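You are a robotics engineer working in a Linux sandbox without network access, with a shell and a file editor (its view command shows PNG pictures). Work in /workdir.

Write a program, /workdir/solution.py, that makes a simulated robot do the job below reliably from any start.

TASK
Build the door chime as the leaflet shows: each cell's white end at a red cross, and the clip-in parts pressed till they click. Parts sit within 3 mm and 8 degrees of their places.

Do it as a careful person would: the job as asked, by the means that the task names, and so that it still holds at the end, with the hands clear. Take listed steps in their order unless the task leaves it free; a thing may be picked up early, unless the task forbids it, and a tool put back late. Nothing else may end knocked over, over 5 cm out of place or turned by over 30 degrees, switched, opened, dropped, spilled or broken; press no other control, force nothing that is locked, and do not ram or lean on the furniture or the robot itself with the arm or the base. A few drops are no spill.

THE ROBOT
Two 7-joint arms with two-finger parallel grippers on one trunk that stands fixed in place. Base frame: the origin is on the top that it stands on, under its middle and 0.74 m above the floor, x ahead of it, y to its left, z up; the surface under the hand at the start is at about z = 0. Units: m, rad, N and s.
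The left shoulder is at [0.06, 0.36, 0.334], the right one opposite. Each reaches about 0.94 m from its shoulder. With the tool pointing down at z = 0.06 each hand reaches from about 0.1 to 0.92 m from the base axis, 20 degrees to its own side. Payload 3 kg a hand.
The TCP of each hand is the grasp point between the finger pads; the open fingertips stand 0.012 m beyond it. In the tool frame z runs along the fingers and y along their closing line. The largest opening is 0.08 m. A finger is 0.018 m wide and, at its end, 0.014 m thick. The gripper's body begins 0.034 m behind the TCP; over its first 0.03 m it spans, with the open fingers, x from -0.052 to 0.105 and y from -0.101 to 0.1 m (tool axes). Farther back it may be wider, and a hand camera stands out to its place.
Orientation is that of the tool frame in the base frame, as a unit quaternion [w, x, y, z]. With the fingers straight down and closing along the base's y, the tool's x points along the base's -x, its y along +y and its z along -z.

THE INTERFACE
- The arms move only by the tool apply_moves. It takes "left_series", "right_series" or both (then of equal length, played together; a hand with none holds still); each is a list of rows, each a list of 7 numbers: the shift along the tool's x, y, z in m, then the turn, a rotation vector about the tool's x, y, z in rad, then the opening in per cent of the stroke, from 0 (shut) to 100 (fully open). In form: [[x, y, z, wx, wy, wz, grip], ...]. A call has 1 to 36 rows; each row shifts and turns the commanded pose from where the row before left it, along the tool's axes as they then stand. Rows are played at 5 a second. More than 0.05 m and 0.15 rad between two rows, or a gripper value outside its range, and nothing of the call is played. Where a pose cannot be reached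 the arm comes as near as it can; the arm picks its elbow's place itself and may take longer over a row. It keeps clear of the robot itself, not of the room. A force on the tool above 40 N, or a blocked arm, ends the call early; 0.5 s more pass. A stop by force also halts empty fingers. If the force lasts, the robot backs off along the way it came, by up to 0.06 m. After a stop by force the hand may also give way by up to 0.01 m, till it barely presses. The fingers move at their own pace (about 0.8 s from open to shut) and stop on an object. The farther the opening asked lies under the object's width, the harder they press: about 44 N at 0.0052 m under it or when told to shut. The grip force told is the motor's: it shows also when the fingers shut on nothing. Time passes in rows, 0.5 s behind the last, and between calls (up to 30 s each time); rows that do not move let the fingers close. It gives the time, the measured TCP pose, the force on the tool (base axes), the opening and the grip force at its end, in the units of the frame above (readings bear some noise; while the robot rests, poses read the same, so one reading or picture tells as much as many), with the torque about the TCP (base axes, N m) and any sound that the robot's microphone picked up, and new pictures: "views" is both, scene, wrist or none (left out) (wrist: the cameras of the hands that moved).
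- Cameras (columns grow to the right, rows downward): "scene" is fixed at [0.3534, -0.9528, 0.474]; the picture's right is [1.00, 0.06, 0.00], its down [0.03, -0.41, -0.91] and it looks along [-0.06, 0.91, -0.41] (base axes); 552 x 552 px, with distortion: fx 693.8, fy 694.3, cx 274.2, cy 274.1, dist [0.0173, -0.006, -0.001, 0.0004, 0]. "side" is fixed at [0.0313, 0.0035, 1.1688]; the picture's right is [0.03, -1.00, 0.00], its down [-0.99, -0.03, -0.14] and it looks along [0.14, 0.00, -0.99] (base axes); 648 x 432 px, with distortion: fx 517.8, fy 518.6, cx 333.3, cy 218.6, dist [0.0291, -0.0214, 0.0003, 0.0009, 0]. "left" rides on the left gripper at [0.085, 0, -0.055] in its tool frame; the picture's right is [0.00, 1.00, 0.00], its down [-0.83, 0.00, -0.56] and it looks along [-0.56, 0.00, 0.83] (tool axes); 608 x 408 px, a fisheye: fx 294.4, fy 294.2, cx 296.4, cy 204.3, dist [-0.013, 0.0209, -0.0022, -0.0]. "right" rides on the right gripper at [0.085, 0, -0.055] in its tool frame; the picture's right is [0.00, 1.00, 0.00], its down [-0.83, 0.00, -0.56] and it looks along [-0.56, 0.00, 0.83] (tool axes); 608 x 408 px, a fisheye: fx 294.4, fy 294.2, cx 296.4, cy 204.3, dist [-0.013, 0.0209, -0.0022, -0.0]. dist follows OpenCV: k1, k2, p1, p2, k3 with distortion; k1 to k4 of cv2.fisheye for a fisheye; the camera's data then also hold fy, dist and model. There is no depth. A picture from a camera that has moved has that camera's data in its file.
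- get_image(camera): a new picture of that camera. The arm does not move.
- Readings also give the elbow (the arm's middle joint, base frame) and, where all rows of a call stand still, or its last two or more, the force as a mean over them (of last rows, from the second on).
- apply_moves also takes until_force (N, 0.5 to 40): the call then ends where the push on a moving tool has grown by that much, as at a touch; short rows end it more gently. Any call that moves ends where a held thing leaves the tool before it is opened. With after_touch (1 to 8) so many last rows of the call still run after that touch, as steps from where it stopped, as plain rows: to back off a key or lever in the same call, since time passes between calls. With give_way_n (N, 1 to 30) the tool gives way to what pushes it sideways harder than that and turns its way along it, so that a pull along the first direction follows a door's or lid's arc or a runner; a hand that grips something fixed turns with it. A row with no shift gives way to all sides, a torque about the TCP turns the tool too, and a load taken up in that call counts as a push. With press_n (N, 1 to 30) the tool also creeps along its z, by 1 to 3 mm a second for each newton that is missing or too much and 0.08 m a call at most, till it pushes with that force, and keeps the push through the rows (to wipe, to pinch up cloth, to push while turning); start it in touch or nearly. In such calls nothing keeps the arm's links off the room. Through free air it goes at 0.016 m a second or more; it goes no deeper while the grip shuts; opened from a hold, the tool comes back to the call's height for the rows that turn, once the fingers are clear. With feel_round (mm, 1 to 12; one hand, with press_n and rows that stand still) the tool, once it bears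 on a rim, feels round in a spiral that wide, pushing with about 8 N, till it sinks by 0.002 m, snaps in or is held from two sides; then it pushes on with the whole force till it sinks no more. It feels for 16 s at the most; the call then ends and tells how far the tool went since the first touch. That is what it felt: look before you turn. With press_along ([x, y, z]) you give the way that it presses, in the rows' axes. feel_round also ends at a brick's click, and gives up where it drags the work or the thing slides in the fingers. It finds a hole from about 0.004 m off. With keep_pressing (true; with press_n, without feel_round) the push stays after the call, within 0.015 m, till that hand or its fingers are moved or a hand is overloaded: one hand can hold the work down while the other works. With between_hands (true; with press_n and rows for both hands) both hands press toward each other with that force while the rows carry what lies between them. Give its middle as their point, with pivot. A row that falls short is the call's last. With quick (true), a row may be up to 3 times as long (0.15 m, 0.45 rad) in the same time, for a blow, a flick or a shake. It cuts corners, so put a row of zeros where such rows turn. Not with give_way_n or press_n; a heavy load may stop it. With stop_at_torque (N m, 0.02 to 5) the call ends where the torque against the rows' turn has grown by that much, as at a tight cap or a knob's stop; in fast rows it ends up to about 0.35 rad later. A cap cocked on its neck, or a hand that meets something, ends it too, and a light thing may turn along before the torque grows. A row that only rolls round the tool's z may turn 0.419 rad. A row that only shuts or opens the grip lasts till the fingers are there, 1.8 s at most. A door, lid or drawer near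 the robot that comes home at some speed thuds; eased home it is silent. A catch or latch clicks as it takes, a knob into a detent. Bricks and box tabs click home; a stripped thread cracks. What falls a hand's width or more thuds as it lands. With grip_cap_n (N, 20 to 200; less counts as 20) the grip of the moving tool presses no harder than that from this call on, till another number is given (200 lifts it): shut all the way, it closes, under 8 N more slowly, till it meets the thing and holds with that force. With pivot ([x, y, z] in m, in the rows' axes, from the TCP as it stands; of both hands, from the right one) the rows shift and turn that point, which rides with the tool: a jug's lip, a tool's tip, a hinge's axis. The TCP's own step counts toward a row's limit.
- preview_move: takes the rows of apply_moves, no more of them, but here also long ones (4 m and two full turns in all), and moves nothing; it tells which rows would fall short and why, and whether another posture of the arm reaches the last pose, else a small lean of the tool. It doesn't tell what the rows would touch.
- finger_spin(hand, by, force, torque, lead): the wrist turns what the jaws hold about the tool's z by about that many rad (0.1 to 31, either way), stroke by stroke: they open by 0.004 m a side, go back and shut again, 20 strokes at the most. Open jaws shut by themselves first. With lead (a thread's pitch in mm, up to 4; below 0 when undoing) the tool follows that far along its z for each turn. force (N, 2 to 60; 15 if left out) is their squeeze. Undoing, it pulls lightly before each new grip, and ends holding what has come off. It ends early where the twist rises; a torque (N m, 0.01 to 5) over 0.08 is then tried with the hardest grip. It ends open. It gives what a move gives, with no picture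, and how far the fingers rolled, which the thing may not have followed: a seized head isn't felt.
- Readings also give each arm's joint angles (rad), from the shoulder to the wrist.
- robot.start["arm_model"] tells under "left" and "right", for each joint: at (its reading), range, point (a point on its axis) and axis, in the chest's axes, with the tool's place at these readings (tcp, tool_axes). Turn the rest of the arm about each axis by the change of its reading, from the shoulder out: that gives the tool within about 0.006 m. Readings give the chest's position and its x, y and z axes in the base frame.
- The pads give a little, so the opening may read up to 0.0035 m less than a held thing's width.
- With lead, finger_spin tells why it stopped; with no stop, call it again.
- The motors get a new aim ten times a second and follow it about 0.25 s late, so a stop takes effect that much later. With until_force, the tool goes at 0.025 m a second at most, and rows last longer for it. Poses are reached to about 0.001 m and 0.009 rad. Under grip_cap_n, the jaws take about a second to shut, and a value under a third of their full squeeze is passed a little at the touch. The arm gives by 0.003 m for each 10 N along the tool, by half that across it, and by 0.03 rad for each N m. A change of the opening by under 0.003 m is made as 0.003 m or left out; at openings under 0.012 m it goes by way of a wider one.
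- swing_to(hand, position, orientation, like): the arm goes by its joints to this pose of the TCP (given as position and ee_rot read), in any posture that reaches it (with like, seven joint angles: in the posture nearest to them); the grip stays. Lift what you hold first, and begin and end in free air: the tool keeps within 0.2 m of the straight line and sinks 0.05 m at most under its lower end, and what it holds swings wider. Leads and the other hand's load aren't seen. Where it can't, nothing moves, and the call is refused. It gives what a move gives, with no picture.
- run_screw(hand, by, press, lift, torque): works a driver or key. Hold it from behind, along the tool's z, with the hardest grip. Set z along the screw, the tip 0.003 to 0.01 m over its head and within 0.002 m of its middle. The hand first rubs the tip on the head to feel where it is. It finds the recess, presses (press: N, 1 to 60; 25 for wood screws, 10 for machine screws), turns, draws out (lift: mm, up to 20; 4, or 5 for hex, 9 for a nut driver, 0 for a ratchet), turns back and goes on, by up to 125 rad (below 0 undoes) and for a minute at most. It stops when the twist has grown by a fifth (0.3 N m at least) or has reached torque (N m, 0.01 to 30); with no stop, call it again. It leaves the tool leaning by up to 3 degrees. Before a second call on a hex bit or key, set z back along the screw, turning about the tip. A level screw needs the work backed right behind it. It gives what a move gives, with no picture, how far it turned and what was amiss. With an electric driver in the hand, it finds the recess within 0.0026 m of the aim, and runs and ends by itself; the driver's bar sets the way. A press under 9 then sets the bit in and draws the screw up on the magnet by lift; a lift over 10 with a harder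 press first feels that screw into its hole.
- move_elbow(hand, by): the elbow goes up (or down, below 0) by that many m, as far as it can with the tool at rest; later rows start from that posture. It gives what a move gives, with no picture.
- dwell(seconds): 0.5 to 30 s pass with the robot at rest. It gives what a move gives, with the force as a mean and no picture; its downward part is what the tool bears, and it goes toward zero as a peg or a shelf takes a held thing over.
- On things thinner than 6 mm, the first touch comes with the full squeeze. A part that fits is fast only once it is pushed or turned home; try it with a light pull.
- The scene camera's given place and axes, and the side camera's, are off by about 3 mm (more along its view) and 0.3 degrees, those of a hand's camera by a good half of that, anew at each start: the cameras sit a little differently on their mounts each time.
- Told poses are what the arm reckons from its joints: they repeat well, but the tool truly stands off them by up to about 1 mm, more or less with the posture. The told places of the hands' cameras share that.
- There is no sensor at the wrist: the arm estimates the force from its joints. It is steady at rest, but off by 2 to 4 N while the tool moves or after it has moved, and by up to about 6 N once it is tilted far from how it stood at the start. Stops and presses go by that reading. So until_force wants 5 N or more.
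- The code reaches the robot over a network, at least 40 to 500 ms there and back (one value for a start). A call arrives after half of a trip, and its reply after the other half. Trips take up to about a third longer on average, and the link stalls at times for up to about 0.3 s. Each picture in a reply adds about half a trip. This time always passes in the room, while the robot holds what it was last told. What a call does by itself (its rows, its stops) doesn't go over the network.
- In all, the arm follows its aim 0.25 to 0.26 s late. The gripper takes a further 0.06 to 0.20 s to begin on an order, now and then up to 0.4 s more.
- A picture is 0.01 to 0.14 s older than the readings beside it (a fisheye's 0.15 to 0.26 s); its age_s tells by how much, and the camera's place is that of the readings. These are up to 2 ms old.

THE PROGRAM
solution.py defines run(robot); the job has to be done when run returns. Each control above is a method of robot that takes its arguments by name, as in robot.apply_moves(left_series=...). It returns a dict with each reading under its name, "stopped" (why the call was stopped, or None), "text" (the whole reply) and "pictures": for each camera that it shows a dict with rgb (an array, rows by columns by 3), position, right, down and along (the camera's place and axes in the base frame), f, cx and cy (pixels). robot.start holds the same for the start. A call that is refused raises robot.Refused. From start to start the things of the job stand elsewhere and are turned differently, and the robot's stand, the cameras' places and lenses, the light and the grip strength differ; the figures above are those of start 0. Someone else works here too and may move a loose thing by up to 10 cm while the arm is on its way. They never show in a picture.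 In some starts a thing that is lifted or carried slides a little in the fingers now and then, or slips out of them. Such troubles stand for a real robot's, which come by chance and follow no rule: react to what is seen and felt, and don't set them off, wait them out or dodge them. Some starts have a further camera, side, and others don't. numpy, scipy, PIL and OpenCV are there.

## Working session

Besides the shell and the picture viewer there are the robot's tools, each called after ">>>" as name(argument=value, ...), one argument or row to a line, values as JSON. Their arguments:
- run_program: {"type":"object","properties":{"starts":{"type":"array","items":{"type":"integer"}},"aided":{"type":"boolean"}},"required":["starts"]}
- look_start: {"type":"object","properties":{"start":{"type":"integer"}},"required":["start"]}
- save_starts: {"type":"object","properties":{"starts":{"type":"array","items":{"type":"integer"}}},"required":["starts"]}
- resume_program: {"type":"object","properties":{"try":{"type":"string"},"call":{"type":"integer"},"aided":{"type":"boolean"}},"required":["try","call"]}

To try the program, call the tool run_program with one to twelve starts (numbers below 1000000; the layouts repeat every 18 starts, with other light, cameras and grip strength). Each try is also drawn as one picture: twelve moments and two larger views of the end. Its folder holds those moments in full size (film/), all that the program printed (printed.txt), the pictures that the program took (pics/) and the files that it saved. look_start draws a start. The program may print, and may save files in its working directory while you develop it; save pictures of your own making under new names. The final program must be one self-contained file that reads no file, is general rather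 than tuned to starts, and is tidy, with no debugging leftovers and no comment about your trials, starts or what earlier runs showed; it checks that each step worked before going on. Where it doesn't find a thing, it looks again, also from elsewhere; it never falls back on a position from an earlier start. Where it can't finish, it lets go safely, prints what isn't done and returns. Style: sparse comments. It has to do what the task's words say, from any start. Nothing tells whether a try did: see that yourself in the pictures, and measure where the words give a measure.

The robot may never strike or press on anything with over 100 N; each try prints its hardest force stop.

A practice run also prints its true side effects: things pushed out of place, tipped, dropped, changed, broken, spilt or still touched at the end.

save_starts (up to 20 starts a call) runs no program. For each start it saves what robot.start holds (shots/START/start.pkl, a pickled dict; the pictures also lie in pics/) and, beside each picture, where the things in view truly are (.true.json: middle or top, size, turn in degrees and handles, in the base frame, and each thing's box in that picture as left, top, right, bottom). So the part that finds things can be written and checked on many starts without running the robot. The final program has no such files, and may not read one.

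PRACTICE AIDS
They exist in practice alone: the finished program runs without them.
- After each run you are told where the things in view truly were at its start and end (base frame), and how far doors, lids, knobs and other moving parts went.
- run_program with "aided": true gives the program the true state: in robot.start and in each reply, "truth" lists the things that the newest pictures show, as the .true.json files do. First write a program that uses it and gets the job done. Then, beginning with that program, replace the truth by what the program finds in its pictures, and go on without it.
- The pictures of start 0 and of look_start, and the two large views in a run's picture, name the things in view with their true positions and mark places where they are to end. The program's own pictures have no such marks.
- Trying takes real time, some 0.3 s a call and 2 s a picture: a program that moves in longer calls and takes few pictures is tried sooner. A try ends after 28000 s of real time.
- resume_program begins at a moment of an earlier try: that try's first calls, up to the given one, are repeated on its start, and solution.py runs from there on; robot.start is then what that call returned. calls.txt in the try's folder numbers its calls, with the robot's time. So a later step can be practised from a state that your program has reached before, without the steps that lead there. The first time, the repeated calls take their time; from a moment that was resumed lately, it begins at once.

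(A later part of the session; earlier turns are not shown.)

View /workdir/v/h.png

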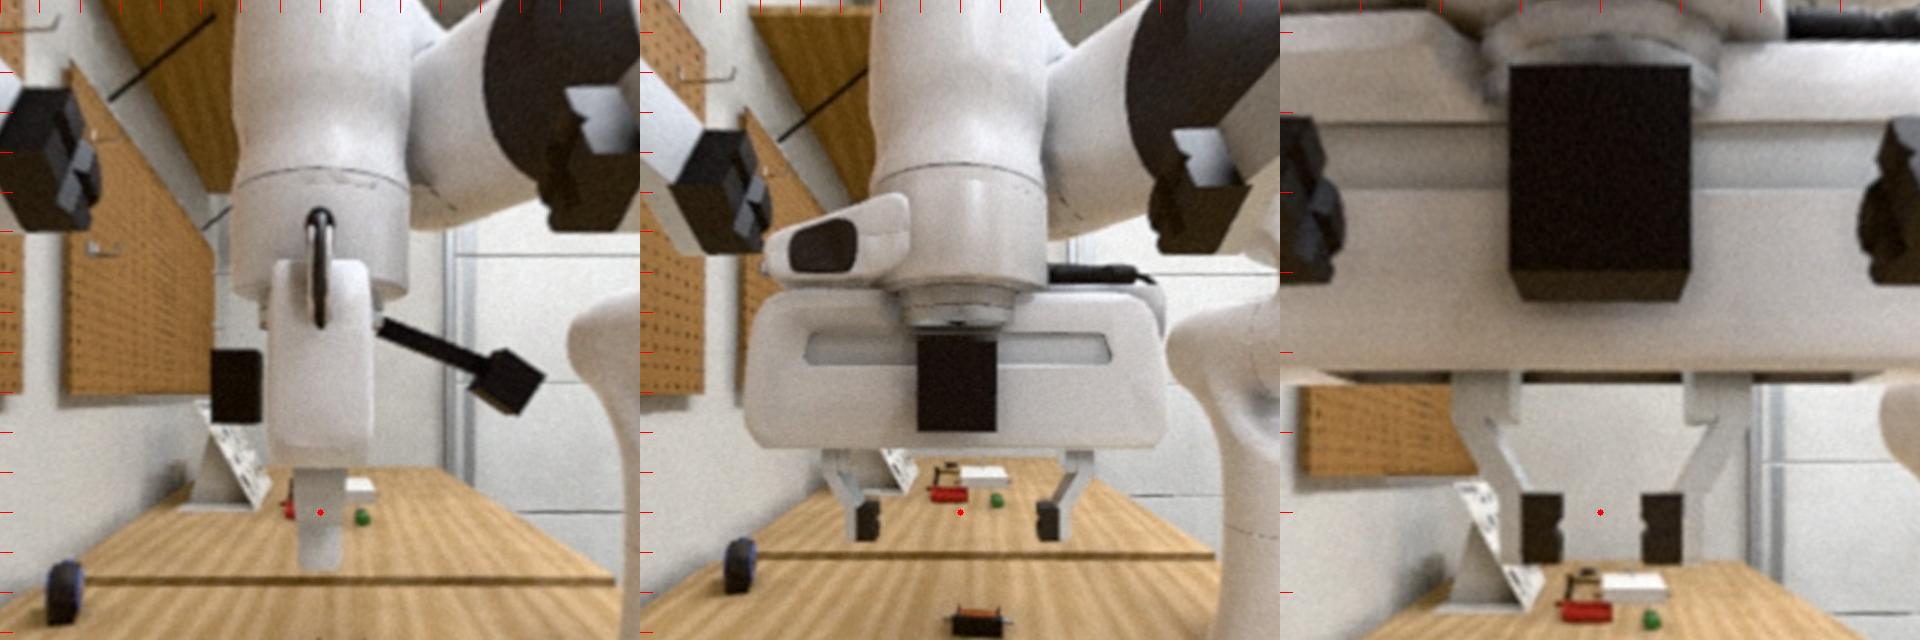

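```bash
cd /workdir; cat lib0.py > solution.py; cat >> solution.py <<'E'
def run(robot):
    b=B(robot)
    def look(h,t,yaw,pitch,d,name):
        R=Rz(np.radians(yaw))@Ry(np.radians(pitch))@DOWN
        a=R@np.array([-0.563,0,0.826]); c=np.array(t)-a*d; p=c-R@CAM
        p0,R0=b.pose(h)
        if p0[2]<0.1 and Rot.from_matrix(R@R0.T).magnitude()>0.6: b.move(h,[p0[0],p0[1],0.11]); b.move(h,[p[0],p[1],max(p[2],0.11)],R)
        b.move(h,p,R); robot.dwell(seconds=0.5); b.pic(h,name)
    b.move('left',[0.45,0.45,0.3],DOWN)
    h='right'
    b.move(h,[0.40,-0.05,0.25],DOWN)
    for yaw in (-60,0,60,120):
        look(h,[0.345,0.02,0.006],yaw,20,0.23,'plate')
    for yaw in (120,90,0):
      for t in ([0.345,0.09,0.006],[0.345,0.02,0.006],[0.345,-0.06,0.006]):
        look(h,t,yaw,15,0.15,'plate')
    # low views
    b.move(h,[0.345,0.02,0.1],DOWN)
    b.move(h,[0.33,0.05,0.036],Ry(np.radians(-10))@DOWN); b.pic(h,'low')
    b.move(h,[0.33,0.05,0.1],DOWN)
    b.move(h,[0.35,-0.064,0.08],Ry(np.radians(-25))@DOWN,g=100); b.move(h,[0.33,-0.064,0.062]); b.pic(h,'low')
    b.move(h,[0.345,-0.064,0.1],DOWN)
    b.move(h,[0.345,-0.064,0.1],Rz(np.radians(90))@Ry(np.radians(-25))@DOWN); b.move(h,[0.345,-0.09,0.06]); b.pic(h,'low')
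    b.move(h,[0.345,-0.064,0.15],DOWN)
    for name,t in [('strap',[0.309,-0.184,0.006]),('cell',[0.472,-0.197,0.017]),('term',[0.376,-0.36,0.007]),('coil',[0.379,-0.423,0.012])]:
        for yaw,pitch,d in [(0,25,0.135),(0,-10,0.15),(80,25,0.135),(80,-10,0.15)] if name!='strap' else [(0,25,0.135),(80,25,0.135)]:
            look(h,t,yaw,pitch,d,name)
    b.move(h,[0.45,-0.4,0.25],DOWN)
    h='left'
    for name,t in [('sres',[0.387,0.312,0.01]),('rack',[0.475,0.305,0.02]),('mount',[0.491,0.181,0.008]),('lres',[0.516,0.013,0.01])]:
        for yaw,pitch,d in [(0,25,0.145),(0,0,0.15),(-80,25,0.145),(-80,0,0.15)]:
            look(h,t,yaw,pitch,d,name)
    b.move(h,[0.4,0.1,0.3],DOWN)
    for p in ([0.3,0.1,0.3],[0.3,0.0,0.4],[0.35,0.2,0.2]):
        b.move(h,p,Ry(np.radians(55))@DOWN); b.pic(h,'post')
E
```

```text
(no output)
```

>>> run_program(
  starts=[3],
  aided=true,
)

```text
start 3: the program ran to its end; ended at 216 s after 193 calls; force stops 0; side effects: none; picture: runs/006_start3/film.png
truly, at the start (base frame, m): long tone bar middle [0.45, 0.305, 0.019], turned -90.0 degrees; short tone bar middle [0.5, 0.305, 0.019], turned -90.0 degrees; chime cell middle [0.472, -0.197, 0.017], turned 180.0 degrees; chime cell middle [0.472, -0.283, 0.017], turned 180.0 degrees; bar mount middle [0.127, 0.261, 0.008], turned -29.0 degrees; bar mount middle [0.491, 0.091, 0.008], turned -169.0 degrees; bar mount middle [0.253, 0.226, 0.008], turned 150.0 degrees; bar mount middle [0.491, 0.181, 0.008], turned 109.0 degrees; long resonator middle [0.516, 0.013, 0.01], turned 173.0 degrees; short resonator middle [0.387, 0.312, 0.01], turned 122.0 degrees; striker coil middle [0.379, -0.423, 0.012], turned -95.0 degrees; striker coil middle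 [0.295, -0.282, 0.012], turned 150.0 degrees; terminal block middle [0.376, -0.36, 0.007], turned -102.0 degrees; cell strap middle [0.309, -0.184, 0.006], turned -89.0 degrees; door chime leaflet middle [0.696, 0.052, 0.133], turned -90.0 degrees; chime back plate middle [0.345, 0.02, 0.022], turned -90.0 degrees
truly, at the end (base frame, m): long tone bar middle [0.45, 0.305, 0.019], turned -90.0 degrees; short tone bar middle [0.5, 0.305, 0.019], turned -90.0 degrees; chime cell middle [0.472, -0.197, 0.017], turned 180.0 degrees; chime cell middle [0.472, -0.283, 0.017], turned 180.0 degrees; bar mount middle [0.127, 0.261, 0.008], turned -29.0 degrees; bar mount middle [0.491, 0.091, 0.008], turned -169.0 degrees; bar mount middle [0.253, 0.226, 0.008], turned 150.0 degrees; bar mount middle [0.491, 0.181, 0.008], turned 109.0 degrees; long resonator middle [0.516, 0.013, 0.01], turned 173.0 degrees; short resonator middle [0.387, 0.312, 0.01], turned 122.0 degrees; striker coil middle [0.388, -0.519, 0.012], turned -101.0 degrees; striker coil middle [0.295, -0.282, 0.012], turned 150.0 degrees; terminal block middle [0.376, -0.36, 0.007], turned -102.0 degrees; cell strap middle [0.309, -0.184, 0.006], turned -89.0 degrees; chime back plate middle [0.345, 0.02, 0.022], turned -90.0 degrees; tape measure middle [0.72, -0.56, 0.033], turned -75.0 degrees
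.2 -0.7] deg [ 0.09  0.01 -0.27] F [0.1, -0.2, 0.1] w 0.08 q [0.239, 0.351, 0.304, 2.222, -0.534, 0.96, -0.468] None t 184.7
move left [0.4963 0.151  0.0653] err mm [ 0.3 -0.4  0.5] deg [ 0.04 -0.25  0.5 ] F [0.2, 0.1, -0.7] w 0.08 q [0.257, 0.454, 0.274, 2.203, -0.593, 0.89, -0.398] None t 185.5
move left [0.4911 0.1805 0.0769] err mm [ 0.1  0.3 -0.1] deg [ 0.06  0.25 -0.1 ] F [0.6, -1.1, 1.0] w 0.08 q [-0.061, 0.312, 0.403, 2.489, -0.323, 0.386, -0.771] None t 188.2
move left [0.4912 0.1808 0.11  ] err mm [-0.3  0.8 -0.2] deg [-0.07 -0.09  0.  ] F [1.4, 0.6, 1.8] w 0.08 q [-0.112, 0.215, 0.471, 2.508, -0.22, 0.456, -0.848] None t 190.3
move left [0.5464 0.013  0.11  ] err mm [-1.1 -1.   0.1] deg [-0.11 -0.04  0.02] F [0.7, 0.2, 0.0] w 0.08 q [0.258, 0.672, 0.347, 1.702, 0.023, 1.168, 0.562] None t 193.2
move left [0.5464 0.013  0.0673] err mm [0.7 0.  0.6] deg [-0.25 -0.04 -0.06] F [0.4, 0.2, -1.4] w 0.08 q [0.271, 0.75, 0.33, 1.688, 0.007, 1.105, 0.552] None t 194.0
move left [0.5166 0.013  0.0789] err mm [ 0.   0.9 -0.8] deg [ 0.11  0.   -0.23] F [1.4, -0.9, 0.7] w 0.08 q [0.419, 0.497, 0.22, 2.124, -0.206, 0.541, 0.787] None t 196.7
move left [0.5166 0.0139 0.11  ] err mm [ 0.5 -0.4  0.5] deg [0.   0.23 0.  ] F [1.8, 0.0, 1.8] w 0.08 q [0.403, 0.428, 0.243, 2.129, -0.176, 0.606, 0.766] None t 199.0
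move left [ 0.5213 -0.017   0.11  ] err mm [-0.2 -0.6 -0.5] deg [ 0.18 -0.13  0.02] F [0.0, -0.1, 0.0] w 0.08 q [0.443, 0.668, 0.372, 1.705, -0.508, 1.234, -0.339] None t 201.9
move left [ 0.5213 -0.017   0.0673] err mm [0.2 0.4 1.3] deg [ 0.26 -0.04  0.04] F [2.1, -0.5, 1.0] w 0.08 q [0.456, 0.742, 0.349, 1.695, -0.536, 1.176, -0.316] None t 202.7
move left [0.5161 0.0125 0.0789] err mm [-0.4  0.  -0.3] deg [-0.47 -0.2   0.14] F [1.6, -0.6, 0.7] w 0.08 q [0.173, 0.543, 0.459, 2.115, -0.433, 0.565, -0.45] None t 205.4
move left [0.4 0.1 0.3] err mm [0.7 0.1 0.1] deg [0.11 0.34 0.  ] F [0.9, -0.5, -0.3] w 0.08 q [0.093, -0.37, 0.538, 2.494, 0.227, 0.986, 0.473] None t 209.5
move left [0.3 0.1 0.3] err mm [ 0.8 -0.1  0.6] deg [ 0.05 -0.08  0.1 ] F [1.1, -0.5, -2.2] w 0.08 q [0.11, -0.037, 0.436, 2.255, 0.459, 1.784, 0.428] None t 211.6
move left [0.3 0.  0.4] err mm [-1.1 -0.6 -0.2] deg [-0.11  0.03 -0.2 ] F [1.6, 1.0, -1.9] w 0.08 q [0.192, 0.038, 0.508, 1.936, 0.581, 1.93, 0.689] None t 213.2
move left [0.35 0.2  0.2 ] err mm [ 0.6  0.9 -0.6] deg [-0.15  0.03 -0.05] F [1.8, -0.4, -0.2] w 0.08 q [0.019, 0.155, 0.314, 2.313, 0.241, 1.606, 0.237] None t 215.5
```

```bash
cd /workdir; ls runs/006_start3/*.pkl | xargs -n1 basename | tr '\n' ' '; python3 -c "
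from vis import *
import glob
fs=sorted(glob.glob('runs/006_start3/p*low.pkl'))
ims=[cv2.resize(load(f)['rgb'][::-1,::-1][90:400,100:520],None,fx=2.2,fy=2.2,interpolation=cv2.INTER_CUBIC) for f in fs]
c=load('runs/006_start3/p012_plate.pkl')
ims.append(cv2.resize(rect(c,[0.345,-0.06,0.006],[0,-1,0],[-1,0,0],0.13,0.096,0.00014),ims[0].shape[1::-1]))
save('v/a.png',np.vstack([np.hstack(ims[:2]),np.hstack(ims[2:])]))
"
```

```text
p000_plate.pkl p001_plate.pkl p002_plate.pkl p003_plate.pkl p004_plate.pkl p005_plate.pkl p006_plate.pkl p007_plate.pkl p008_plate.pkl p009_plate.pkl p010_plate.pkl p011_plate.pkl p012_plate.pkl p013_low.pkl p014_low.pkl p015_low.pkl p016_strap.pkl p017_strap.pkl p018_cell.pkl p019_cell.pkl p020_cell.pkl p021_cell.pkl p022_term.pkl p023_term.pkl p024_term.pkl p025_term.pkl p026_coil.pkl p027_coil.pkl p028_coil.pkl p029_coil.pkl p030_sres.pkl p031_sres.pkl p032_sres.pkl p033_sres.pkl p034_rack.pkl p035_rack.pkl p036_rack.pkl p037_rack.pkl p038_mount.pkl p039_mount.pkl p040_mount.pkl p041_mount.pkl p042_lres.pkl p043_lres.pkl p044_lres.pkl p045_lres.pkl p046_post.pkl p047_post.pkl p048_post.pkl 
```

View /workdir/v/a.png

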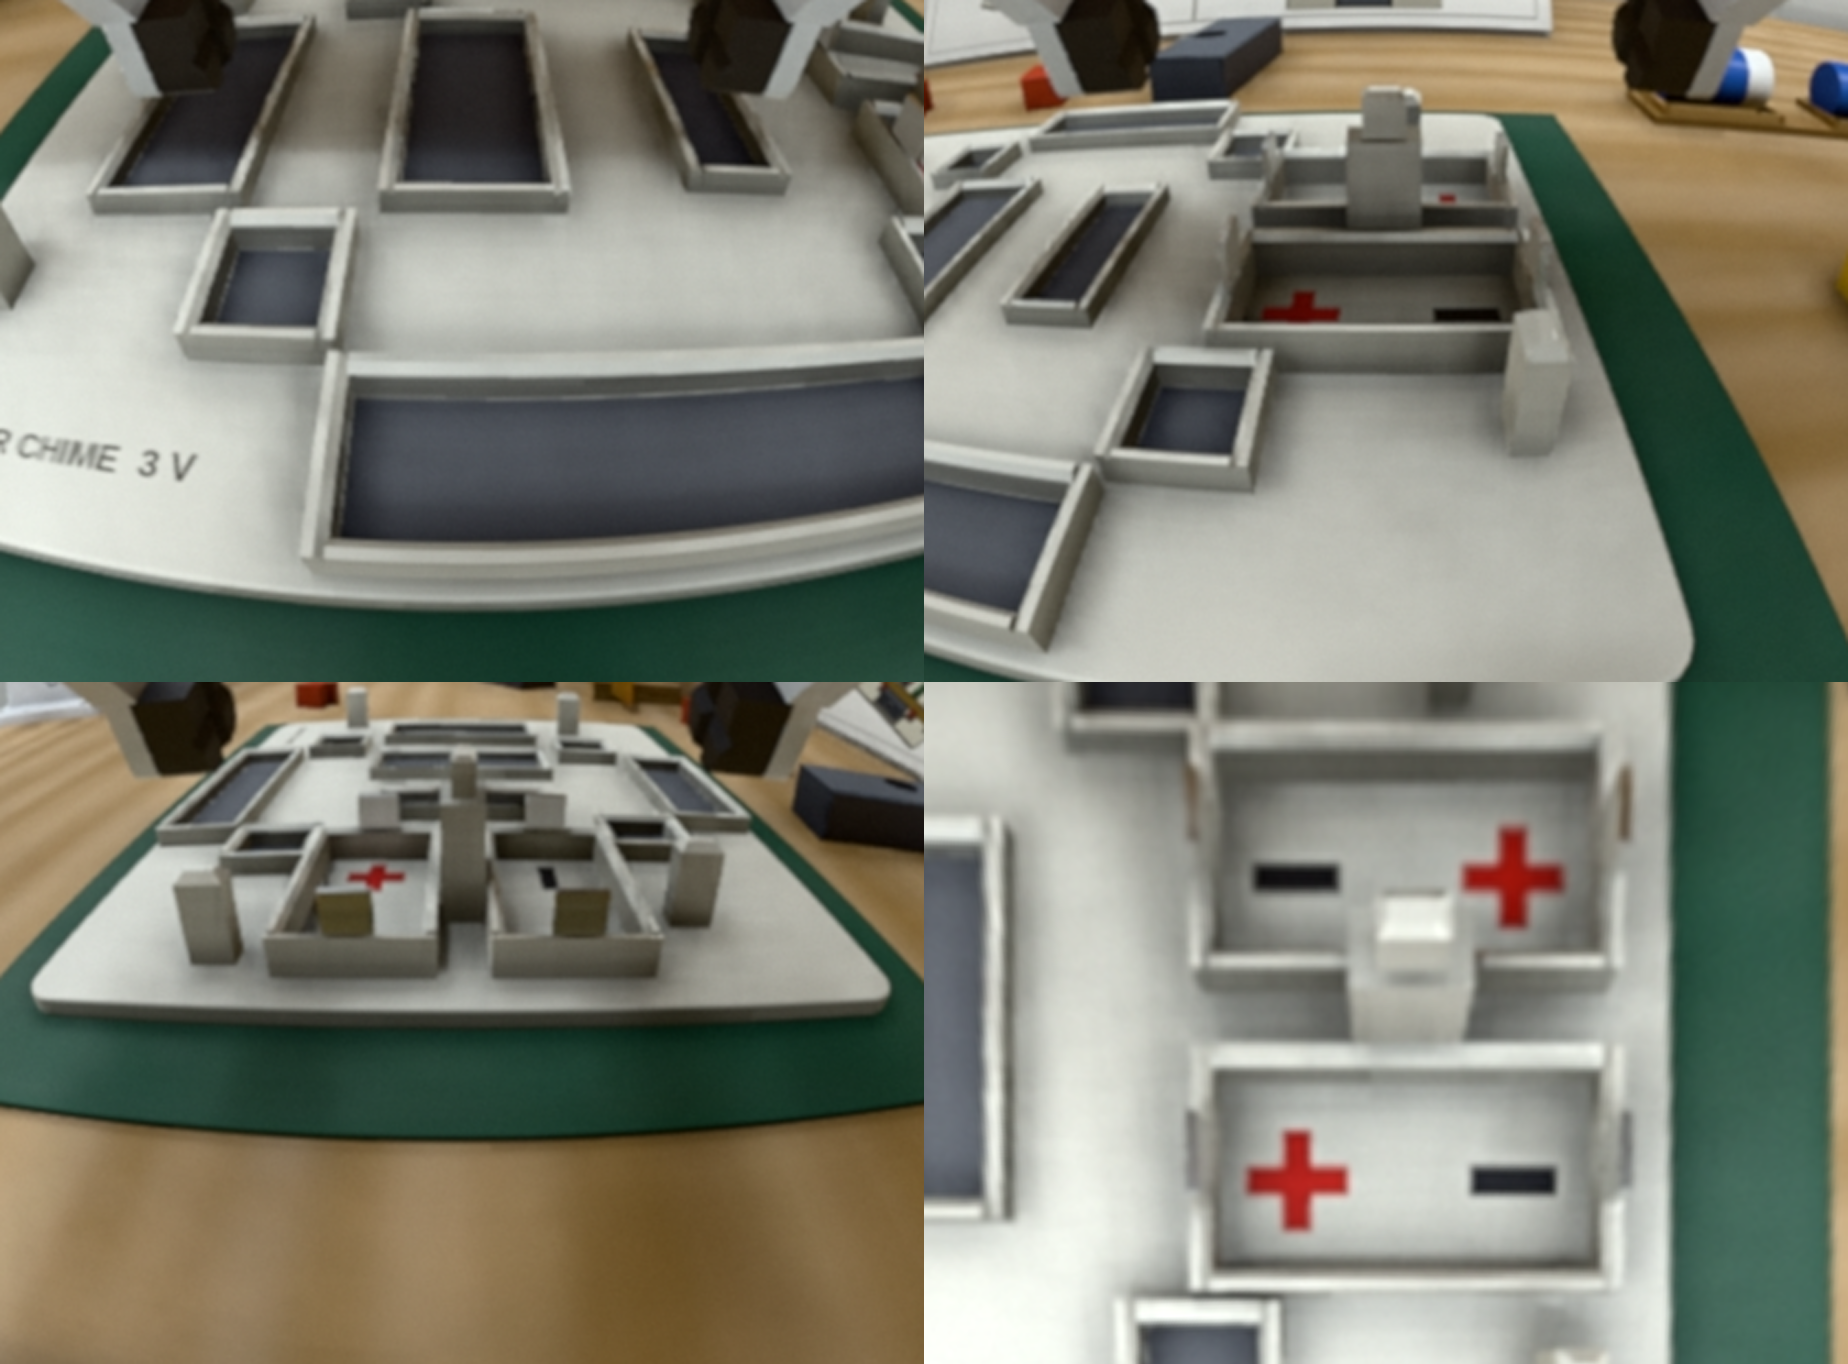

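```bash
cd /workdir; python3 -c "
from vis import *
import glob
def crop(f,w,h,k):
    c=load(f); im=c['rgb'][::-1,::-1]; x,y=311,204
    return cv2.resize(im[y-h//2:y+h//2,x-w//2:x+w//2],None,fx=k,fy=k,interpolation=cv2.INTER_CUBIC)
g=lambda n:sorted(glob.glob(f'runs/006_start3/p*_{n}.pkl'))
rows=[np.hstack([crop(f,150,130,3) for f in g(n)]) for n in ('term','cell','mount','sres')]
save('v/a.png',np.vstack(rows))
"; python3 -c "
from vis import *
import glob
c=load('runs/003_start3/p023_part.pkl'); a=cv2.resize(c['rgb'][::-1,::-1][110:290,230:400],None,fx=3.5,fy=3.5,interpolation=cv2.INTER_CUBIC)
c=load('runs/003_start3/p024_part.pkl'); b=cv2.resize(c['rgb'][::-1,::-1][100:280,230:400],None,fx=3.5,fy=3.5,interpolation=cv2.INTER_CUBIC)
c=load('runs/006_start3/p016_strap.pkl'); d=cv2.resize(c['rgb'][::-1,::-1][110:290,230:400],None,fx=3.5,fy=3.5,interpolation=cv2.INTER_CUBIC)
im=np.hstack([a,b,d]); save('v/b.png',(255*(im/255.)**0.7).astype(np.uint8))
"
```

```text
(no output)
```

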